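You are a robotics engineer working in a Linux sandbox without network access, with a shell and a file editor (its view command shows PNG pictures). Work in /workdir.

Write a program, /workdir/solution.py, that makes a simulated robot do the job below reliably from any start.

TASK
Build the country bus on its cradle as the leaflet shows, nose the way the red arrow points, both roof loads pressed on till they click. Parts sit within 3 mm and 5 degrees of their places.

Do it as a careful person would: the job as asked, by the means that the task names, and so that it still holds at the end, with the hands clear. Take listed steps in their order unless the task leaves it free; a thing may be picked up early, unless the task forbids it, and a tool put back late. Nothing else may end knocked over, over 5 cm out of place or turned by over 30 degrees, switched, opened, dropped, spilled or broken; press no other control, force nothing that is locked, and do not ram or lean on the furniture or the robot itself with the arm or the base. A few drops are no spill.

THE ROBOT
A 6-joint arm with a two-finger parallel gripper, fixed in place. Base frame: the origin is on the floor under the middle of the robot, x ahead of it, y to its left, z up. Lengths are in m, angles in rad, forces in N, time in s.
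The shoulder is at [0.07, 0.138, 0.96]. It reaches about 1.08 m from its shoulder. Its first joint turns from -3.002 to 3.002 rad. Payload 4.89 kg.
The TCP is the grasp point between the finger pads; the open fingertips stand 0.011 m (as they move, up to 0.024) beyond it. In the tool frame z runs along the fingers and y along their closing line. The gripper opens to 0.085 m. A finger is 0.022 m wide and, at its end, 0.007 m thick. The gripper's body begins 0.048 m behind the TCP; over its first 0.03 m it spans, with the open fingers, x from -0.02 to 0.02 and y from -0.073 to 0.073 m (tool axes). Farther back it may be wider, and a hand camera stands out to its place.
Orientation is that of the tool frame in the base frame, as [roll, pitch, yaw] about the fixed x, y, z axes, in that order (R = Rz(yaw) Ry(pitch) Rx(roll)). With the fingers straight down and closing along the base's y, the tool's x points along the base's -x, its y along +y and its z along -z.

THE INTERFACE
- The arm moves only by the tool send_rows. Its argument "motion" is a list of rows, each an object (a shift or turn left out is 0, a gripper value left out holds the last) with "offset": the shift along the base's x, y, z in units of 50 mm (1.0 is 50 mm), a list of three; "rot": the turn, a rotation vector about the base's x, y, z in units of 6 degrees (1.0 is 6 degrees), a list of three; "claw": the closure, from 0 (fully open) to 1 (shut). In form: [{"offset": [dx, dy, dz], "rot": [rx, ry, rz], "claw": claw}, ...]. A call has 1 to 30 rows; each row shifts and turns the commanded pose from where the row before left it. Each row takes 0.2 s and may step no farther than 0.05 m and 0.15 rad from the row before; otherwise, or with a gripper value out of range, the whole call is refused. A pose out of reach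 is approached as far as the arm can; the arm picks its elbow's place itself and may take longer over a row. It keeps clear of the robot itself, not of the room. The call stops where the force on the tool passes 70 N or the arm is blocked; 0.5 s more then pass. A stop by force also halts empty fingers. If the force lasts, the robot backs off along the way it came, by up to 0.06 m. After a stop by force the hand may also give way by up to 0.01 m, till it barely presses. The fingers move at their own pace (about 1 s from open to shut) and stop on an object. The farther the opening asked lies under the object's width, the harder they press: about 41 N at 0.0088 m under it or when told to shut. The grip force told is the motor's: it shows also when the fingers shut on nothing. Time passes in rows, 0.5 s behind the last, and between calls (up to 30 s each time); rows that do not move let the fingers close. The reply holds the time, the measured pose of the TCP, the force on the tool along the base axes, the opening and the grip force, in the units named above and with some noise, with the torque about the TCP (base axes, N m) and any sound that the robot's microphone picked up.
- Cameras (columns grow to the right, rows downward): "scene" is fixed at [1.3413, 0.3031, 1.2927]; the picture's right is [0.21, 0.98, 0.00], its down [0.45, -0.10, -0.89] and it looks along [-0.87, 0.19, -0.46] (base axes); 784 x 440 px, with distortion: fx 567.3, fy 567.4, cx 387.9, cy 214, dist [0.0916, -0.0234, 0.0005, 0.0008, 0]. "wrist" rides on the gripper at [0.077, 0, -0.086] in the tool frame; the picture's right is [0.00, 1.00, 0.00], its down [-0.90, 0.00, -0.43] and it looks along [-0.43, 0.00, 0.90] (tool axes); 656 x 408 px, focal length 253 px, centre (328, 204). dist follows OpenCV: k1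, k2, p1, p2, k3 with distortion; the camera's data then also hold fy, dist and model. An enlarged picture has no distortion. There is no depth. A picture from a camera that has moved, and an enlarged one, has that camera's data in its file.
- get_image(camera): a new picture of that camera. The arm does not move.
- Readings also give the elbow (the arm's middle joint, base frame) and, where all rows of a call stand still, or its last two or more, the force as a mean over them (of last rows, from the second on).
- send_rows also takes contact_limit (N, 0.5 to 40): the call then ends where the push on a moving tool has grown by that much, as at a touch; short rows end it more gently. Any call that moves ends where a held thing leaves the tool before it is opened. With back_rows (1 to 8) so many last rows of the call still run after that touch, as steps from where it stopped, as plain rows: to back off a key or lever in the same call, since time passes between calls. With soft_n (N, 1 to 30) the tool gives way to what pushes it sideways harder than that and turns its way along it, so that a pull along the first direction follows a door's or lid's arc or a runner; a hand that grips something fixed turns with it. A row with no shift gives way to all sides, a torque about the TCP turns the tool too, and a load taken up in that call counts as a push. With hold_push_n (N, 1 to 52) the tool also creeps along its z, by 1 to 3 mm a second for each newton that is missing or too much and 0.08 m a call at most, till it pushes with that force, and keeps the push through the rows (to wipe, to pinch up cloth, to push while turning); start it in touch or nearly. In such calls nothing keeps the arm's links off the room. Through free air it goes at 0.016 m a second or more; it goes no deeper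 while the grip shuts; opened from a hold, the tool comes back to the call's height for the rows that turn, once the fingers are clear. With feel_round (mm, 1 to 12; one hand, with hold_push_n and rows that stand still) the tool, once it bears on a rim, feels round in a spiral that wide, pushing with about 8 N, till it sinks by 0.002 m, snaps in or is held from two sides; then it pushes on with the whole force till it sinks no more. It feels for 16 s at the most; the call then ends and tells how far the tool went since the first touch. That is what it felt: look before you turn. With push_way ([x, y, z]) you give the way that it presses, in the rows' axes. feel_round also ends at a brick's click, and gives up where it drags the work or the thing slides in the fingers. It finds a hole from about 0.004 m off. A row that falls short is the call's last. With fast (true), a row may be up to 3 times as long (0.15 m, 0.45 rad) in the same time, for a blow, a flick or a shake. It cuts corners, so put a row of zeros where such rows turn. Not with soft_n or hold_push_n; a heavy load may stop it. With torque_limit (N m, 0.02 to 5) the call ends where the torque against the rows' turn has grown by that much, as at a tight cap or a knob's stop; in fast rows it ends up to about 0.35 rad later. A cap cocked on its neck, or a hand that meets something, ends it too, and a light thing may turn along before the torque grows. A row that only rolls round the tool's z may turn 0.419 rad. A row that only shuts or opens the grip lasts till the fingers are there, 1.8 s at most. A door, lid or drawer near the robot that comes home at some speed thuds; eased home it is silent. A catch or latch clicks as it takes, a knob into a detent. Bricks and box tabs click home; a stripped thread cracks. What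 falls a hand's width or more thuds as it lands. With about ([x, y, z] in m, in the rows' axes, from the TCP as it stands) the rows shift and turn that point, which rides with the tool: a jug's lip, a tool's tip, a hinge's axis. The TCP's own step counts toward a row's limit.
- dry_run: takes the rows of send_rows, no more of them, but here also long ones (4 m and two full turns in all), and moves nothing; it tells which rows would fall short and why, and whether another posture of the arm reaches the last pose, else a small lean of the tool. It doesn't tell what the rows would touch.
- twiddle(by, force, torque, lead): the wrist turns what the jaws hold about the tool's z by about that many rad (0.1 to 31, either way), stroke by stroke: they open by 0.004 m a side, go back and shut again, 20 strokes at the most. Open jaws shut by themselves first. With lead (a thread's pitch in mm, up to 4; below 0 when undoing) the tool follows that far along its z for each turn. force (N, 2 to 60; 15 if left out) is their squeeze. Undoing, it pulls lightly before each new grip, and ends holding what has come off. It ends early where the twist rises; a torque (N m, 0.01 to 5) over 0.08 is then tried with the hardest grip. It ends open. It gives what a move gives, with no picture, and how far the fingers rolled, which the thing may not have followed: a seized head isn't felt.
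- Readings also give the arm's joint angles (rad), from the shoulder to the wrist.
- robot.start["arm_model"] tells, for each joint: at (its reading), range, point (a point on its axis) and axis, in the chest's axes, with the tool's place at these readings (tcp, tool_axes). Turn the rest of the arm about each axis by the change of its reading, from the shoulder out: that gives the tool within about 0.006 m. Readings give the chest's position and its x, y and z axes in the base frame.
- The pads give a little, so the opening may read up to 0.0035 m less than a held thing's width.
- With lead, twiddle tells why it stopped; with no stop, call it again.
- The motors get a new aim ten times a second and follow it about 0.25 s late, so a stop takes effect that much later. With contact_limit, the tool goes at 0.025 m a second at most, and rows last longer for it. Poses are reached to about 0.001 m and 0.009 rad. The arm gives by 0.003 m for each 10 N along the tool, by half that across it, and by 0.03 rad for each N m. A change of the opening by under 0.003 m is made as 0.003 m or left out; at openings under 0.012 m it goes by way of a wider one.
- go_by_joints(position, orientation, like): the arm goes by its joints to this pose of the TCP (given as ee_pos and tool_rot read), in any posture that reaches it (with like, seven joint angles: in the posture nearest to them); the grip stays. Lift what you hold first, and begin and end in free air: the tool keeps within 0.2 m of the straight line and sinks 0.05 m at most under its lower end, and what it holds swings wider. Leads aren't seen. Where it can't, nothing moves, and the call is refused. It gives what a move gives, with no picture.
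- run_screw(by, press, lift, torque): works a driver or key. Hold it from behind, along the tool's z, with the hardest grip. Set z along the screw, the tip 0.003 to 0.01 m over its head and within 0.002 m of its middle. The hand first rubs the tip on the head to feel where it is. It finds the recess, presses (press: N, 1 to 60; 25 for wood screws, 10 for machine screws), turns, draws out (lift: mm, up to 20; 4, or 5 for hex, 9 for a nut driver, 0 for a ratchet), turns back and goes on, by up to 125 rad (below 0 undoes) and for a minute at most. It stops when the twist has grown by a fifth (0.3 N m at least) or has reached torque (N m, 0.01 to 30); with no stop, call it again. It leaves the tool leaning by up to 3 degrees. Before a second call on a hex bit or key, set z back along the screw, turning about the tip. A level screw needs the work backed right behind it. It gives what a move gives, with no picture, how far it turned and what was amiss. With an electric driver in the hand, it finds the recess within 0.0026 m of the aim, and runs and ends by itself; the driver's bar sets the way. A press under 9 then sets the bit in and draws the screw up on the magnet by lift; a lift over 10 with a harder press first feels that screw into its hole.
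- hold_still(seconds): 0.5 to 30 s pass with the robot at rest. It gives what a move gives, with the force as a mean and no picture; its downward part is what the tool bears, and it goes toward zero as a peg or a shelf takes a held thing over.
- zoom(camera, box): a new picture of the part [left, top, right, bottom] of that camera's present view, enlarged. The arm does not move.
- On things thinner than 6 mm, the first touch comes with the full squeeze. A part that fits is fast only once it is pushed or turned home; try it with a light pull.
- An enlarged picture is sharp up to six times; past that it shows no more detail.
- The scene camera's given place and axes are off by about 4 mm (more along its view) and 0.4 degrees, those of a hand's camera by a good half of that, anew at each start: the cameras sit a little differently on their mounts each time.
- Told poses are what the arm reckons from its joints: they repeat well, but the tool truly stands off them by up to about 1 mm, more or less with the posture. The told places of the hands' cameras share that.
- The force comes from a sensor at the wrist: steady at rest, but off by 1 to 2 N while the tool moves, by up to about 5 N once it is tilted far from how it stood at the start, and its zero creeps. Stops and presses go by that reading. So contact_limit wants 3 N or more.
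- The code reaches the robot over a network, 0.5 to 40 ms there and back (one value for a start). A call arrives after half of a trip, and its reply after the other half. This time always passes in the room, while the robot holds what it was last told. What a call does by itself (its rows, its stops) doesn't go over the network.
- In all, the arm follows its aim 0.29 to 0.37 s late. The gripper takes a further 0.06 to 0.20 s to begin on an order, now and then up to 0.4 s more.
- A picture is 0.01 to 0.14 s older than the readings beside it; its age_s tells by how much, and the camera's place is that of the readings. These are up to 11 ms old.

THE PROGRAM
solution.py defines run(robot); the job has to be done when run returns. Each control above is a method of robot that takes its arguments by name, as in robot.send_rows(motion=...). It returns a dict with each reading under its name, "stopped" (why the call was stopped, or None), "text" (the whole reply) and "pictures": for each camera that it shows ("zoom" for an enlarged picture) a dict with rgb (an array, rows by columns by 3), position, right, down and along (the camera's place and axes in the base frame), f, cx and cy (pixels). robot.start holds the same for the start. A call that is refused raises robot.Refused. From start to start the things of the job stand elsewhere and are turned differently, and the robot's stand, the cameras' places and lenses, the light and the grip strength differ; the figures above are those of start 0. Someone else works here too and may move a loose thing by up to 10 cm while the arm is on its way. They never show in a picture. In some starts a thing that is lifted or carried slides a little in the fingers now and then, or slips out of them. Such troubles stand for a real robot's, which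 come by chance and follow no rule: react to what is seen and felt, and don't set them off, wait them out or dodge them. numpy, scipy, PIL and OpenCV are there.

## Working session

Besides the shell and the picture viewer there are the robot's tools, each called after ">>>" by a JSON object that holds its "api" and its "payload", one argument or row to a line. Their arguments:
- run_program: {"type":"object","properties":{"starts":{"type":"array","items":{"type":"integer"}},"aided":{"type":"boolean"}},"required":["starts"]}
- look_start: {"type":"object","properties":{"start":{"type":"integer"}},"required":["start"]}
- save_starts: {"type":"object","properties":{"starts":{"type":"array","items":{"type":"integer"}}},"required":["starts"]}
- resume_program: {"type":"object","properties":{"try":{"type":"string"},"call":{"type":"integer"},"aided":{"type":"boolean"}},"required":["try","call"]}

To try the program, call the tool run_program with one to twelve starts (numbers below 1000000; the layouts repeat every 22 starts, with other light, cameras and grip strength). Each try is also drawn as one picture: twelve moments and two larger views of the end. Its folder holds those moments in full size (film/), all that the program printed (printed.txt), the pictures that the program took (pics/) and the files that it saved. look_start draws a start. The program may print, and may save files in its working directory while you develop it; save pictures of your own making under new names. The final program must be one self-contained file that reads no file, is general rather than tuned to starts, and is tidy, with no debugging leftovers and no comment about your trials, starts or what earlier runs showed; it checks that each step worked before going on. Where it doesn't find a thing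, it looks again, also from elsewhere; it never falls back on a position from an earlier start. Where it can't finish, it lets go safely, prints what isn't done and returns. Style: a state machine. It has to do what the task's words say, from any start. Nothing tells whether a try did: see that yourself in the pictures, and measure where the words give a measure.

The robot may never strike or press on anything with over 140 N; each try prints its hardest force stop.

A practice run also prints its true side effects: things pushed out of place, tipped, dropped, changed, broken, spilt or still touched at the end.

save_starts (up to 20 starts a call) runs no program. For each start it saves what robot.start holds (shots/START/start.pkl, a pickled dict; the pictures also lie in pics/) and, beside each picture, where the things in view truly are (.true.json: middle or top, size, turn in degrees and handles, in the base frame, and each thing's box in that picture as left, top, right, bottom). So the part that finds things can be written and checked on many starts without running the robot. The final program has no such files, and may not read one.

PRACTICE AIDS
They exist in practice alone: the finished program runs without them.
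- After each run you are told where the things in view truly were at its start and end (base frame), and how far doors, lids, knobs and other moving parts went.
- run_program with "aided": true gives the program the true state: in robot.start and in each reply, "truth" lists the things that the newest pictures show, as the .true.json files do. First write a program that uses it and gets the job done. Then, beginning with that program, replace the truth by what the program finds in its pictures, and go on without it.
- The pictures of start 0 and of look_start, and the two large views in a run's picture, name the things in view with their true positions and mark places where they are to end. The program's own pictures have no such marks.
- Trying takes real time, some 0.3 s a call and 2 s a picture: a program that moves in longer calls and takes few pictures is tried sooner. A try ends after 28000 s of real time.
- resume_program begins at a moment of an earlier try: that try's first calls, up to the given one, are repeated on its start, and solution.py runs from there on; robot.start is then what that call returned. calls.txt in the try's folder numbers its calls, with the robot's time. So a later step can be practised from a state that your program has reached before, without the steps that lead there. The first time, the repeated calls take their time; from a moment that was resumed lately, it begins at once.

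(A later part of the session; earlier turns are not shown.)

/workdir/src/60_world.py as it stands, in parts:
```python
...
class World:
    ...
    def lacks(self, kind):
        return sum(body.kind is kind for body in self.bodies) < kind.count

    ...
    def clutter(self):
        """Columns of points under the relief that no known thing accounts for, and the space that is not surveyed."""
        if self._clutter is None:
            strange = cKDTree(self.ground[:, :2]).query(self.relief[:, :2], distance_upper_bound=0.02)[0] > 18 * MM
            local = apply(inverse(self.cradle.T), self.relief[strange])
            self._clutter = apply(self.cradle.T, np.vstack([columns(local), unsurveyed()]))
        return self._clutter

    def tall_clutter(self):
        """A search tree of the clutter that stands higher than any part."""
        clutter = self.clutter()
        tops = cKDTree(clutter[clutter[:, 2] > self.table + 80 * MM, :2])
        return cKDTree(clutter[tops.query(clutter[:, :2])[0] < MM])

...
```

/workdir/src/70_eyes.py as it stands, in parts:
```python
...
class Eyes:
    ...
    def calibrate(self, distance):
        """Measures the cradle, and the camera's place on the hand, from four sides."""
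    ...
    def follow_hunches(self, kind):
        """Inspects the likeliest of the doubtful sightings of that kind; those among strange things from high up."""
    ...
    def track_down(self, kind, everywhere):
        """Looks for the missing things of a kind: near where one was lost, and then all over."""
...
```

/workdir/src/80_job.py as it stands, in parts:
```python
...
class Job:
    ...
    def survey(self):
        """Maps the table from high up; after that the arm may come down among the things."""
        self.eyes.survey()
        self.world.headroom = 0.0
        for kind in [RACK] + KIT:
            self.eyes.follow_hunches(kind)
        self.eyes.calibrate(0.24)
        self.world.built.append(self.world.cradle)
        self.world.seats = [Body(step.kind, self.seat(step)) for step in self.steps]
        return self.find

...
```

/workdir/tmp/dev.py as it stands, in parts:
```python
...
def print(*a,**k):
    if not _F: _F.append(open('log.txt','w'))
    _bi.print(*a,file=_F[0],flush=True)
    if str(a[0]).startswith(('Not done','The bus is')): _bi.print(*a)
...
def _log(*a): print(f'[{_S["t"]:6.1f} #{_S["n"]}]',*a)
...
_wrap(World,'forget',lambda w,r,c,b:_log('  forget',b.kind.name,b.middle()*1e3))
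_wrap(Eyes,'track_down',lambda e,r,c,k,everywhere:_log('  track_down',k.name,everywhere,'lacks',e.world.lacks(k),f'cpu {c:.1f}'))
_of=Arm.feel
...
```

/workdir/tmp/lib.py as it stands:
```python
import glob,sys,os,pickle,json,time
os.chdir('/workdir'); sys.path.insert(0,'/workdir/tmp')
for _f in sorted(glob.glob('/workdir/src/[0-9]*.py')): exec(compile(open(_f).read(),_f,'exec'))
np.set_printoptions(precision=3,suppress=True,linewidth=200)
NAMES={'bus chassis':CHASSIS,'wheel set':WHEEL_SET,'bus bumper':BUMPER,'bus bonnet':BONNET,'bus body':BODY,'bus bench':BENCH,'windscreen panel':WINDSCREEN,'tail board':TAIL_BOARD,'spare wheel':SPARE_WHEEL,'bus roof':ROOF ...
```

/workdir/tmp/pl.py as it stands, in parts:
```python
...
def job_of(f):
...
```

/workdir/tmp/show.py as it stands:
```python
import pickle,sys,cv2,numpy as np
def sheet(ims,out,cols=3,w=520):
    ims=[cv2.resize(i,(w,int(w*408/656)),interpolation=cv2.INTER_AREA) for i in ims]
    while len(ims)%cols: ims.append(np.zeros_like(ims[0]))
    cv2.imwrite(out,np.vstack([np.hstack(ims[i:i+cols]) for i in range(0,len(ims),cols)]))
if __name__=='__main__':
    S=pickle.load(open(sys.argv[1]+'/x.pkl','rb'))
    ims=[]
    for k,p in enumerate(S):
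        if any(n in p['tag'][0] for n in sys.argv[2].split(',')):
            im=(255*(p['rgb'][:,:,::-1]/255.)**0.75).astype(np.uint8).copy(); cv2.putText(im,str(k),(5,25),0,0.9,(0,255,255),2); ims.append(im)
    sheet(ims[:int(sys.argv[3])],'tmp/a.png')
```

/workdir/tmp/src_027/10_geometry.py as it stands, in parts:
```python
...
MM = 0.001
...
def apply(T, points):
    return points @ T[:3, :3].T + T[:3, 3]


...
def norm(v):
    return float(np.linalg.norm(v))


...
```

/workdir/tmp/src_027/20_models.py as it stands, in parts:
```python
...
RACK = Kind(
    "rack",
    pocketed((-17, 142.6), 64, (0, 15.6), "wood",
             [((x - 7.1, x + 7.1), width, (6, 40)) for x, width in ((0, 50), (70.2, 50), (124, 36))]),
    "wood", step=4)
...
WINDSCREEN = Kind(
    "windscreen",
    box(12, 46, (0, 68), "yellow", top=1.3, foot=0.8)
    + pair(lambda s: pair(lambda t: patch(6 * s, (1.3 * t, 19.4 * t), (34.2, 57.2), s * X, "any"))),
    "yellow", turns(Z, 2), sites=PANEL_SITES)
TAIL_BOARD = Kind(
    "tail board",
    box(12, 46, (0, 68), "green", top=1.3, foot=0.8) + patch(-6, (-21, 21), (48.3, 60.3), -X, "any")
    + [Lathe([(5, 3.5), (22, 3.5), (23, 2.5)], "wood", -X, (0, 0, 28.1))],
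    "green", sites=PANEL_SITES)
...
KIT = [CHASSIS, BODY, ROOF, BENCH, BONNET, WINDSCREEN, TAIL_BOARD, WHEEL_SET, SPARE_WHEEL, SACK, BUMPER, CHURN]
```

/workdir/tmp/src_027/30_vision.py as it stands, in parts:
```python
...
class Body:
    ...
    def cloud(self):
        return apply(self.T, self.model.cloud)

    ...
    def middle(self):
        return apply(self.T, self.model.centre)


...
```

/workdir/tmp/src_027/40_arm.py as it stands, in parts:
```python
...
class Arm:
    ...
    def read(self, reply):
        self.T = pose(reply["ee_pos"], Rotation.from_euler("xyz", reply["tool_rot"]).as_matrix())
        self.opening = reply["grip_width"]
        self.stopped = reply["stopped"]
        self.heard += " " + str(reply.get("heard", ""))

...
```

```bash
cd /workdir && cat tmp/pl.py; cat > tmp/t44.py <<'E'
exec(open('/workdir/tmp/pl.py').read())
for f in sorted(glob.glob('runs/02[3-9]_*/snap/relief.pkl')):
    ps=sorted(glob.glob(os.path.dirname(f)+'/*_plan.pkl'))
    if not ps: continue
    j=job_of(ps[0]); w=j.world
    rack=[b for b in w.bodies if b.kind is RACK]
    B=list(w.bodies)
    out=[]
    spots={'ws':apply(w.cradle.T,np.array([.1926,-.0097,0]))}
    for b in B:
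        if b.kind is TAIL_BOARD: spots['tb']=b.middle()
    w.ground=w.cradle.cloud()[::7]; w._clutter=None
    cl=w.clutter()
    for k,p in spots.items():
        n=np.linalg.norm(cl[:,:2]-p[:2],axis=1)<0.03
        out.append(f'{k} {(cl[n,2].max()-w.table)*1e3 if n.any() else 0:.0f}')
    print(f.split('/')[1],out,'rack' if rack else 'NO RACK', 'ws' if any(b.kind is WINDSCREEN for b in B) else 'NO WS')
E
OMP_NUM_THREADS=1 python3 tmp/t44.py
```

```text
exec(open('/workdir/tmp/lib.py').read())
KN={k.name:k for k in KIT+[CRADLE,RACK]}
class _R:
    Refused=KeyError
def job_of(f):
    d=pickle.load(open(f,'rb')); r=pickle.load(open(os.path.dirname(f)+'/relief.pkl','rb'))
    rb=_R(); rb.start=r['start']; j=Job(rb); w=j.world=World(j.arm.chain); j.eyes=Eyes(j.arm,w)
    w.bodies=[Body(KN[n],T) for n,T,q in d['bodies']]; w.built=[w.bodies[i] for i in d['built']]; w.cradle=w.bodies[0]
    w.relief=r['relief'].astype(float); w.ground=d['ground'].astype(float); w.headroom=0
    j.arm.T,j.arm.opening=d['T'],d['opening']; j.failures=d['failures']
    for s,i in zip(j.steps,d['steps']): s.body=None if i is None else w.bodies[i]
    j.step=j.steps[d['step'].index(True)]; j.body=w.bodies[d['body']]
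    return j
def topview(j,extra=(),name='tmp/a.png',S=900):
    w=j.world; im=np.full((int(1.25*S),int(1.5*S),3),255,np.uint8)
    px=lambda p:(int((p[0]+0.35)*S),int((1.1-p[1])*S))
    for p in w.clutter(): cv2.circle(im,px(p),2,(200,200,200) if p[2]<w.table+.08 else (90,90,90),-1)
    for b in w.bodies:
        for p in b.cloud()[::3]: cv2.circle(im,px(p),1,(0,0,255) if b is j.body else (0,150,0) if b in w.built else (200,100,0),-1)
    cv2.circle(im,px(w.chain.base),8,(0,0,0),2)
    for p in extra: cv2.circle(im,px(p),6,(255,0,255),2)
    cv2.imwrite(name,im[:int(1.15*S)])
def rd(f,shot): return Picture(dict(json.load(open(f)),rgb=cv2.imread(f[:-4]+'png')[:,:,::-1]),shot)
def num(f): return int(os.path.basename(f).split('_')[0])
def zoom_of(run,n,mount,opening=.02):
    ws=sorted([g for g in glob.glob(run+'/pics/*_wrist.json') if num(g)<=n],key=num)[-1]
    w=rd(ws,Shot(mount)); w.shot.hand=[Body(HandShape.at(opening),w.told@inverse(LENS))]
    p=rd(glob.glob(f'{run}/pics/{n:03d}_zoom.json')[0],w.shot); c=[w.project(p.camera()[:3,3]+p.rays(x))[0] for x in (np.zeros(2),p.size)]
    l,t,r,b=np.round(np.r_[c[0],c[1]]).astype(int).clip(0)
    p.grey=w.grey*p.rgb.mean((0,1))/w.rgb[t:b,l:r].mean((0,1)); return w,p
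def overlay(pic,bodies,others=(),flip=True):
    im=(255*(pic.rgb[:,:,::-1]/255.)**0.75).astype(np.uint8).copy()
    for b in bodies:
        m=Match(pic,b,others,MM)
        if not m.count: continue
        for u,f in zip(pic.project(m.points)[0]-0.5,m.found()): cv2.circle(im,tuple(int(round(a*8)) for a in u),9,(0,255,0) if f>0.4 else (0,0,255),-1,cv2.LINE_AA,3)
    return im[::-1,::-1].copy() if flip else im
from show import sheet
025_start1011 ['ws 80', 'tb 72'] rack ws
025_start1013 ['ws 80', 'tb 72'] rack ws
025_start1031 ['ws 80', 'tb 72'] rack ws
025_start1047 ['ws 88', 'tb 72'] rack ws
025_start1061 ['ws 72', 'tb 72'] NO RACK ws
025_start1062 ['ws 80', 'tb 72'] rack ws
025_start1071 ['ws 73', 'tb 72'] rack ws
025_start132 ['ws 80', 'tb 72'] rack ws
026_start134 ['ws 80', 'tb 72'] rack ws
026_start135 ['ws 88', 'tb 72'] rack ws
026_start136 ['ws 72', 'tb 72'] rack ws
026_start137 ['ws 80', 'tb 88'] rack ws
026_start138 ['ws 80', 'tb 64'] rack ws
026_start139 ['ws 80', 'tb 72'] rack ws
026_start140 ['ws 88', 'tb 73'] rack ws
026_start141 ['ws 80', 'tb 73'] rack ws
026_start142 ['ws 80', 'tb 72'] rack ws
026_start143 ['ws 88', 'tb 72'] rack ws
026_start144 ['ws 80', 'tb 72'] rack ws
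028_start146 ['ws 88', 'tb 73'] rack ws
029_start146 ['ws 80', 'tb 57'] rack ws
029_start157 ['ws 80', 'tb 72'] rack ws
029_start158 ['ws 80', 'tb 72'] rack ws
029_start159 ['ws 72', 'tb 64'] rack ws
029_start160 ['ws 72', 'tb 72'] rack ws
029_start168 ['ws 80', 'tb 64'] rack NO WS
```

```bash
cd /workdir && python3 - <<'E'
import re
p='src/60_world.py'; s=open(p).read()
assert s.count('self.table + 80 * MM')==1
s=s.replace('self.table + 80 * MM','self.table + 100 * MM'); open(p,'w').write(s)
p='src/80_job.py'; s=open(p).read()
old='''            self.eyes.follow_hunches(kind)
        self.eyes.calibrate(0.24)
'''
new='''            self.eyes.follow_hunches(kind)
        for kind in KIT:
            self.eyes.track_down(kind, everywhere=True)
        self.eyes.calibrate(0.24)
'''
assert s.count(old)==1
open(p,'w').write(s.replace(old,new))
p='tmp/dev.py'; s=open(p).read()
s=s.replace("_log('  track_down',k.name,everywhere,'lacks',e.world.lacks(k),f'cpu {c:.1f}'))","c>0.05 and _log('  track_down',k.name,everywhere,'lacks',e.world.lacks(k),f'cpu {c:.1f}'))")
open(p,'w').write(s)
E
./build.sh tmp/dev.py; cat src/50_planner.py | sed -n 1,200p
```

```text
2674 solution.py


# ---------------------------------------------------------------- keeping clear

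AMPLE = 20 * MM
LINK_RADIUS = 52 * MM
EASY_REACH = 0.6


class Obstacles:
    """The table's level and points on all that stands on it, each with a margin to keep from it."""

    def __init__(self, chain, table, points, margins):
        self.chain, self.table = chain, table
        self.points, self.margins = points.astype(np.float32), margins.astype(np.float32)
        self.tree = cKDTree(points)

    def near(self, place):
        """Those that can matter to a hand at that place."""
        keep = np.linalg.norm((self.points - place)[:, :2], axis=1) < 0.5
        return Obstacles(self.chain, self.table, self.points[keep], self.margins[keep])

    def gap(self, T, opening, load=None):
        """The room round the arm, the hand and a solid that it holds, up to what is ample."""
        return self.tightest(T, opening, load)[0]

    def tightest(self, T, opening, load=None):
        """The gap, and the point that is nearest to the hand if that is what sets it."""
        hand, links = HandShape.at(opening), self.chain.solve(T)[2]
        corners = hand.corners if load is None else np.vstack([hand.corners, load.corners])
        bones = np.linspace(links[:-1], links[1:], 9).reshape(-1, 3)
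        room = min(AMPLE, (corners @ T[2, :3]).min() + T[2, 3] - self.table - 1.5 * MM,
                   min(bones[:, 2].min() - self.table, self.tree.query(bones, distance_upper_bound=0.1)[0].min()) - LINK_RADIUS)
        if room < 0:
            return room, None
        local = (self.points - T[:3, 3].astype(np.float32)) @ T[:3, :3].astype(np.float32)
        close = np.flatnonzero(inside(local, corners.min(0), corners.max(0)))
        local, culprit = local[close], None
        folded = np.c_[local[:, 0], np.abs(local[:, 1]), local[:, 2]]
        for solid, points in [(solid, folded) for solid in hand.half] + ([(load, local)] if load else []):
            which = np.flatnonzero(inside(points, solid.low, solid.high))
            gaps = solid.depth(points[which]) - self.margins[close[which]]
            if gaps.min(initial=room) < room:
                room, culprit = gaps.min(), self.points[close[which[np.argmin(gaps)]]]
        return room, culprit

    def blocks_view(self, eye, target, spare):
        """Whether something stands on the line of sight, up to the spare distance from its end."""
        line = np.linspace(eye, target + unit(eye - target) * spare, 40)
        return self.tree.query(line, distance_upper_bound=0.01)[0].min() < 6 * MM


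def inside(points, low, high, margin=AMPLE + 5 * MM):
    """Which of the points are within the margin of the box."""
    result = np.ones(len(points), bool)
    for k in (2, 0, 1):
        result &= np.abs(points[:, k] - (low[k] + high[k]) / 2) < (high[k] - low[k]) / 2 + margin
    return result


def transit(obstacles, start, end, opening, load=None):
    """The lowest clear path that rises from the start, swings over and comes down on the end.

    A long one stays high enough to pass over a loose part that is not where it is thought to be.
    """
    chain, spare, aloft = obstacles.chain, 10 * MM if load is None else 18 * MM, copy.copy(obstacles)
    if norm((end - start)[:2, 3]) > 50 * MM:
        aloft.table += 40 * MM

    def within_reach(T):
        outward = unit((T[:3, 3] - chain.base) * [1, 1, 0])
        tries = np.array([shifted(T, outward * k * 3 * MM) for k in sorted(range(-50, 25), key=abs)])
        return tries[np.argmax(chain.reaches(tries))]

    def rise(T, height):
        """Poses straight up from T as far as the arm reaches there, and from then on along the edge of its reach."""
        steps = [shifted(T, Z * up) for up in np.linspace(0, max(0.0, height - T[2, 3]), 11)[1:]]
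        straight = np.argmin(np.r_[chain.reaches(np.array(steps)), False])
        return [within_reach(step) for step in steps[max(straight - 1, 0):]]

    least_slack = min(0.04, chain.solve(start)[1] - 0.02)
    for height in min(start[2, 3], end[2, 3]) + np.array([0, 15, 30, 45, 60, 80, 100, 130, 170, 220, 300]) * MM:
        up, down = rise(start, height), rise(end, height)
        over = [up[-1]] + [within_reach(T) for T in chain.arc(up[-1], down[-1])]
        if chain.solve(np.array(over))[1].min() > least_slack and all(aloft.gap(T, opening, load) > spare for T in over) \
                and all(obstacles.gap(T, opening, load) > 0 for T in up[1:] + down[1:]):
            return up[:-1] + over + down[-2::-1] + [end]
    raise NoWay("there is no clear way for the arm")


def way_out(T):
    """The direction, as nearly up as can be, in which open fingers slide off what is between them."""
    return unit(Z - T[:3, 1] * T[2, 1])


def hover(obstacles, T, way, opening, load=None):
    """The nearest pose that way from T with room to spare all round."""
    for rise in np.arange(0, 0.35, 5 * MM):
        if obstacles.gap(shifted(T, way * rise), opening, load) > (12 * MM if load is None else 18 * MM):
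            return shifted(T, way * rise)
    raise NoWay("there is no room over the place")


def fingertips_on(obstacles, now, point, way):
    """A clear tool pose in which the closed fingertips touch the point, to push it that way."""
    downward = way[2] < -0.5
    ahead = unit((point - obstacles.chain.base) * [1, 1, 0]) if downward else way
    corners = np.array(list(itertools.product((-11 * MM, 11 * MM), (-7 * MM, 7 * MM), [tip_reach(0)])))
    for lean in np.array([0, 8, 16, 24, 36, 48] if downward else [25, 15, 35, 8, 45]) * DEG:
        axes = [turn(np.cross(ahead, Z) * lean) @ turn(Z * (np.arctan2(ahead[1], ahead[0]) + yaw * DEG)) @ DOWN
                for yaw in range(0, 360, 15 if downward else 45)]
        for R in sorted(axes, key=lambda R: norm(rotvec(R @ now[:3, :3].T))):
            tips = corners @ R.T
            T = pose(point - tips[tips @ way > (tips @ way).max() - 3.5 * MM].mean(0), R)
            ends = np.array([T, shifted(T, -15 * MM * way), shifted(T, 40 * MM * Z - 15 * MM * way)])
            if obstacles.chain.solve(ends)[1].min() > 0.1 and min(obstacles.gap(end, 0) for end in ends) > 3 * MM:
                return T
    raise NoWay("there is no clear way to press there")


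def way_into_the_open(obstacles, tool, cloud, length):
    """The level shift of that length which frees a thing most, with the tool riding on it."""
    walls = cKDTree(obstacles.points[obstacles.points[:, 2] > cloud[:, 2].min() + 3 * MM])

    def merit(shift):
        room = [min(walls.query(cloud[::5] + shift * share)[0].min(), length) for share in (0.2, 0.5, 1)]
        return sum(room) - 0.5 * abs(norm((tool[:3, 3] + shift - obstacles.chain.base)[:2]) - EASY_REACH)

    for shift in sorted((T[:3, 0] * length for T in turns(Z, 16)), key=merit, reverse=True):
        path = [shifted(tool, shift * share) for share in (0.3, 0.6, 1)]
        if all(obstacles.chain.reaches(T) and obstacles.gap(T, 0) > 0 for T in path):
            return shift
    raise NoWay("there is no way into the open")


SIGHT = turn(-Y * 10 * DEG) @ Z


def viewpoint(obstacles, now, opening, target, distance, wanted, size, lengthwise=np.zeros(3)):
    """A clear tool pose from which the camera sees the target, near one of the wanted directions.

    The picture's long side is laid lengthwise where that is given.
    """
    options = []
    for yaw, lean, share in itertools.product(range(0, 360, 15), (-35, -20, -10, 0, 10, 20, 30, 40), (1, 1.25, 1.6)):
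        R = turn(Z * yaw * DEG) @ turn(-Y * lean * DEG) @ DOWN
        cost = np.arccos((np.array(wanted) @ R @ SIGHT).max().clip(-1, 1)) * 4 + abs(lean) / 60 + 2 * (share - 1)
        cost += norm(np.cross(R[:, 1], lengthwise))
        options.append((cost, pose(target - R @ (SIGHT * distance * share + LENS[:3, 3]), R)))
    costs, poses = (np.array(column) for column in zip(*options))
    joints, slack, _ = obstacles.chain.solve(poses)
    costs += 0.3 * np.abs(joints[:, 5] - obstacles.chain.solve(now)[0][5]) + 2 * np.maximum(0.3 - slack, 0)
    for k in np.argsort(costs):
        T = poses[k]
        if slack[k] > 0.1 and obstacles.gap(T, opening) > 15 * MM \
                and not obstacles.blocks_view(apply(T, LENS[:3, 3]), target, size):
            return T
    raise NoWay("there is no clear place to look from")


# ---------------------------------------------------------------- choosing grips

def openings_for(width):
    return [max(width + spare * MM, 14 * MM) for spare in (14, 9, 5)]


class Grips:
    """Tool poses in a thing's own frame, with the width that each takes and a cost."""
    known = {}

    def __init__(self, kind, poses, widths, costs):
        self.kind, self.poses, self.widths = kind, np.array(poses), np.array(widths)
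        self.costs, self.spares = np.array(costs, np.float32), {}

    @classmethod
    def of(cls, kind):
        if kind not in cls.known:
            cls.known[kind] = cls(kind, *zip(*(grip for site in kind.sites for grip in cls._at_site(kind, site))))
        return cls.known[kind]

    @classmethod
    def as_held(cls, kind, in_hand, width):
        """The one grip in which the thing is held now."""
        grips = cls(kind, [inverse(in_hand)], [width], [0.0])
        grips.spares[0] = openings_for(width)
        return grips

    @staticmethod
    def _at_site(kind, site):
        at, width, y = np.array(site.at) * MM, site.width * MM, site.axis
        grid = np.array(list(itertools.product(np.arange(-39, 40, 2) * MM, repeat=2))) @ [np.roll(y, 1), np.roll(y, 2)]
        solid = [kind.model.colour_at(at + grid + s * y * (width / 2 - 0.8 * MM)) != "" for s in (-1, 1)]
        face, rows = grid[solid[0] & solid[1]], []
        spare = np.zeros((1, 3))
        if site.curved:
            across = np.cross(unit(rotvec(kind.twins[1])), y)
            spare = np.array([across, -across]) * 3.5 * MM
            face = face - np.outer(face @ across, across)
        for angle in range(0, 360, 10):
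            z = turn(y * angle * DEG) @ np.roll(y, 1)
```

```bash
cd /workdir && cat src/40_arm.py; sed -n 1,30p src/10_geometry.py
```

```text
# ---------------------------------------------------------------- the arm

DOWN = np.diag([-1.0, 1.0, -1.0])
JOINT_CAP = 25 * MM
ROW_SHIFT, ROW_TURN, MOST_ROWS = 50 * MM, 6 * DEG, 30


class Trouble(Exception):
    """A step did not go as it should; the job may try it again."""


class NoWay(Trouble):
    """There is no clear way to a pose, or the arm does not reach it; nothing has been touched."""


class Chain:
    """The arm's kinematics in its elbow-up posture, from the model in the first readings."""

    def __init__(self, start):
        model, chest = start["arm_model"], pose(start["chest position"], np.array(start["chest axes"]).T)
        real = [k for k, axis in enumerate(model["axis"]) if any(axis)]
        points = apply(chest, np.array(model["point"])[real])
        axes = np.array(model["axis"])[real] @ chest[:3, :3].T
        tool = pose(apply(chest, np.array(model["tcp"])), chest[:3, :3] @ np.array(model["tool_axes"]).T)
        wrist = points[4] + axes[4] * ((points[5] - points[4]) @ axes[4])
        self.base, self.ranges = points[0], np.array(model["range"])[real]
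        self.side, self.elbow_side = (wrist - self.base) @ axes[1], (points[2] - self.base) @ axes[1]
        self.upper, self.fore = (norm(np.cross(points[k + 1] - points[k], axes[1])) for k in (1, 2))
        self.wrist, self.flange = norm(wrist - points[4]), (tool[:3, 3] - wrist) @ tool[:3, 2]

    def solve(self, T):
        """For tool poses: the joint angles, their least distance from trouble, and the links' ends."""
        x, z = T[..., :3, 0], T[..., :3, 2]
        wrist = T[..., :3, 3] - self.flange * z
        away = np.maximum(np.linalg.norm((wrist - self.base)[..., :2], axis=-1), self.side)
        swing = np.arctan2(wrist[..., 1] - self.base[1], wrist[..., 0] - self.base[0]) - np.arcsin(self.side / away)
        out = np.stack([np.cos(swing), np.sin(swing), 0 * swing], -1)
        side = np.cross(Z, out)
        link = unit(np.cross(z, side))
        knuckle = wrist - self.wrist * link
        ahead, above = ((knuckle - self.base) * out).sum(-1), (knuckle - self.base)[..., 2]
        cosine = (ahead ** 2 + above ** 2 - self.upper ** 2 - self.fore ** 2) / (2 * self.upper * self.fore)
        bend = np.arccos(np.clip(cosine, -1, 1))
        lean = np.arctan2(ahead, above) - np.arctan2(self.fore * np.sin(bend), self.upper + self.fore * np.cos(bend))
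        joints = np.stack([swing, lean, bend, lean + bend + np.arctan2(link[..., 2], (link * out).sum(-1)),
                           np.arccos(np.clip((z * side).sum(-1), -1, 1)),
                           np.arctan2((np.cross(x, link) * z).sum(-1), -(link * x).sum(-1))], -1)
        slack = np.minimum(joints - self.ranges[:, 0], self.ranges[:, 1] - joints).min(-1)
        slack = np.minimum.reduce([slack, bend - 0.15, np.sin(joints[..., 4]) - 0.35, 4 * (away - 2 * self.side)])
        elbow = self.base + self.upper * (np.sin(lean)[..., None] * out + np.cos(lean)[..., None] * Z)
        fore_end = knuckle + (self.elbow_side - self.side) * side
        links = np.stack([elbow + self.elbow_side * side, fore_end, fore_end - JOINT_CAP * side, knuckle,
                          knuckle - JOINT_CAP * link, wrist, wrist - JOINT_CAP * z, wrist + 0.07 * z], -2)
        return joints, slack, links

    def reaches(self, T):
        return self.solve(T)[1] > 0.04

    def arc(self, A, B):
        """Poses from A to B round the robot's base, turning the way that the last joint allows."""
        def polar(T):
            at, tilt = T[:3, 3] - self.base, align(-Z, T[:3, 2])
            R = tilt.T @ T[:3, :3] @ DOWN
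            return np.r_[np.hypot(*at[:2]), np.arctan2(at[1], at[0]), at[2], np.arctan2(R[1, 0], R[0, 0]), rotvec(tilt)]

        def cartesian(v):
            at = self.base + [v[0] * np.cos(v[1]), v[0] * np.sin(v[1]), v[2]]
            return pose(at, turn(v[4:]) @ turn(Z * v[3]) @ DOWN)

        start, change = polar(A), polar(B) - polar(A)
        turned = np.diff(self.solve(np.array([A, B]))[0], axis=0)[0]
        change[3] += 2 * np.pi * np.round((turned[0] - turned[5] - change[3]) / (2 * np.pi))
        count = int(max(norm(change[:3]) / 0.03, norm(change[3:]) / 0.12)) + 1
        return [cartesian(start + change * (k + 1) / count) for k in range(count)]


def rows_through(start, path, pace, most_turn=0.13):
    """Rows that lead from the start through the path's poses, each at most pace long."""
    rows = []
    for here, there in zip([start] + list(path), path):
        delta = difference(there, here)
        count = int(max(norm(delta[:3]) / pace, norm(delta[3:]) / most_turn) - 1e-6) + 1
        row = {"offset": (delta[:3] / count / ROW_SHIFT).tolist()}
        if norm(delta[3:]) > 1e-5:
            row["rot"] = (delta[3:] / count / ROW_TURN).tolist()
        rows += [row] * count
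    return rows


class Arm:
    """The robot's controls, with the readings of the latest reply."""

    def __init__(self, robot):
        self.robot, self.chain = robot, Chain(robot.start)
        self.mount, self.cast, self.heard = np.eye(4), None, ""
        self.read(robot.start)

    def read(self, reply):
        self.T = pose(reply["ee_pos"], Rotation.from_euler("xyz", reply["tool_rot"]).as_matrix())
        self.opening = reply["grip_width"]
        self.stopped = reply["stopped"]
        self.heard += " " + str(reply.get("heard", ""))

    def send(self, rows, **options):
        """Runs the rows; tells whether they all ran."""
        aim = self.T[:3, 3]
        for first in range(0, len(rows), MOST_ROWS):
            batch = rows[first:first + MOST_ROWS]
            aim = aim + ROW_SHIFT * np.sum([row.get("offset", [0, 0, 0]) for row in batch], 0)
            self.read(self.robot.send_rows(motion=batch, **options))
            if self.stopped or norm(self.T[:3, 3] - aim) > 15 * MM:
                return False
        return True

    def follow(self, path, pace=0.045, opening=None, **options):
        """Moves through the poses and comes to rest; tells whether nothing stopped it."""
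        rows = rows_through(self.T, path, pace) + [{}, {}]
        if opening is not None:
            rows[0] = dict(rows[0], claw=self.claw(opening))
        return self.send(rows, **options)

    def go(self, path, **options):
        """Like follow, for a path that has to be free and in reach."""
        self.follow(path, **options)
        if self.stopped:
            raise Trouble(f"the arm stopped: {self.stopped}")
        if norm(difference(path[-1], self.T) * [1, 1, 1, 0.1, 0.1, 0.1]) > 5 * MM:
            raise NoWay("the arm fell short")

    def feel(self, T, limit, pace=5 * MM):
        """Moves slowly to the pose; tells whether it got there without touching anything."""
        return self.follow([T], pace, contact_limit=limit)

    def clicked(self):
        """Whether a click has been heard since this was last asked."""
        heard, self.heard = self.heard, ""
        return "snap" in heard or "click" in heard

    @staticmethod
    def claw(opening):
        return float(np.clip(1 - opening / FULL_OPENING, 0, 1))

    def set_opening(self, opening):
        self.send([{"claw": self.claw(opening)}, {}])

    def scene_picture(self):
        return Picture(self.robot.get_image(camera="scene")["pictures"]["scene"], Shot())

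    def picture(self):
        shot = Shot(self.mount, [Body(HandShape.at(self.opening), self.T)], self.cast)
        return Picture(self.robot.get_image(camera="wrist")["pictures"]["wrist"], shot)

    def enlarge(self, wide, points, margin):
        """The part of the hand's present picture that has the points in it, with a margin (m)."""
        pixels, depth = wide.project(points)
        pixels = pixels.clip(0, wide.size)
        span = np.ptp(pixels, axis=0) + 2 * margin * wide.f / np.median(depth)
        size = wide.size * np.clip((span / wide.size).max(), 1 / 6, 1)
        corner = np.clip((pixels.min(0) + pixels.max(0) - size) / 2, 0, wide.size - size)
        box = np.r_[corner, corner + size]
        picture = Picture(self.robot.zoom(camera="wrist", box=box.tolist())["pictures"]["zoom"], wide.shot)
        left, top, right, bottom = np.round(box).astype(int)
        picture.grey = wide.grey * picture.rgb.mean((0, 1)) / np.maximum(wide.rgb[top:bottom, left:right].mean((0, 1)), 1)
        return picture
"""Builds the toy country bus on its cradle.

Every part has a small solid model. The wrist camera finds the parts by matching these models
to its pictures, a planner picks grips that are clear and in reach at both ends of the carry,
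and each part is measured in the hand against its seat before it is pushed home by feel.
The job itself is the state machine in class Job at the end of the file.

Lengths are in m and poses are 4 x 4 matrices; only the models are written in mm.
"""
import contextlib
import copy
import itertools
from dataclasses import dataclass

import cv2
import numpy as np
from scipy import ndimage
from scipy.spatial import ConvexHull, cKDTree
from scipy.spatial.transform import Rotation

MM = 0.001
DEG = np.pi / 180
X, Y, Z = np.eye(3)


# ---------------------------------------------------------------- poses

def unit(v):
    return v / np.maximum(np.linalg.norm(v, axis=-1, keepdims=True), 1e-12)
```

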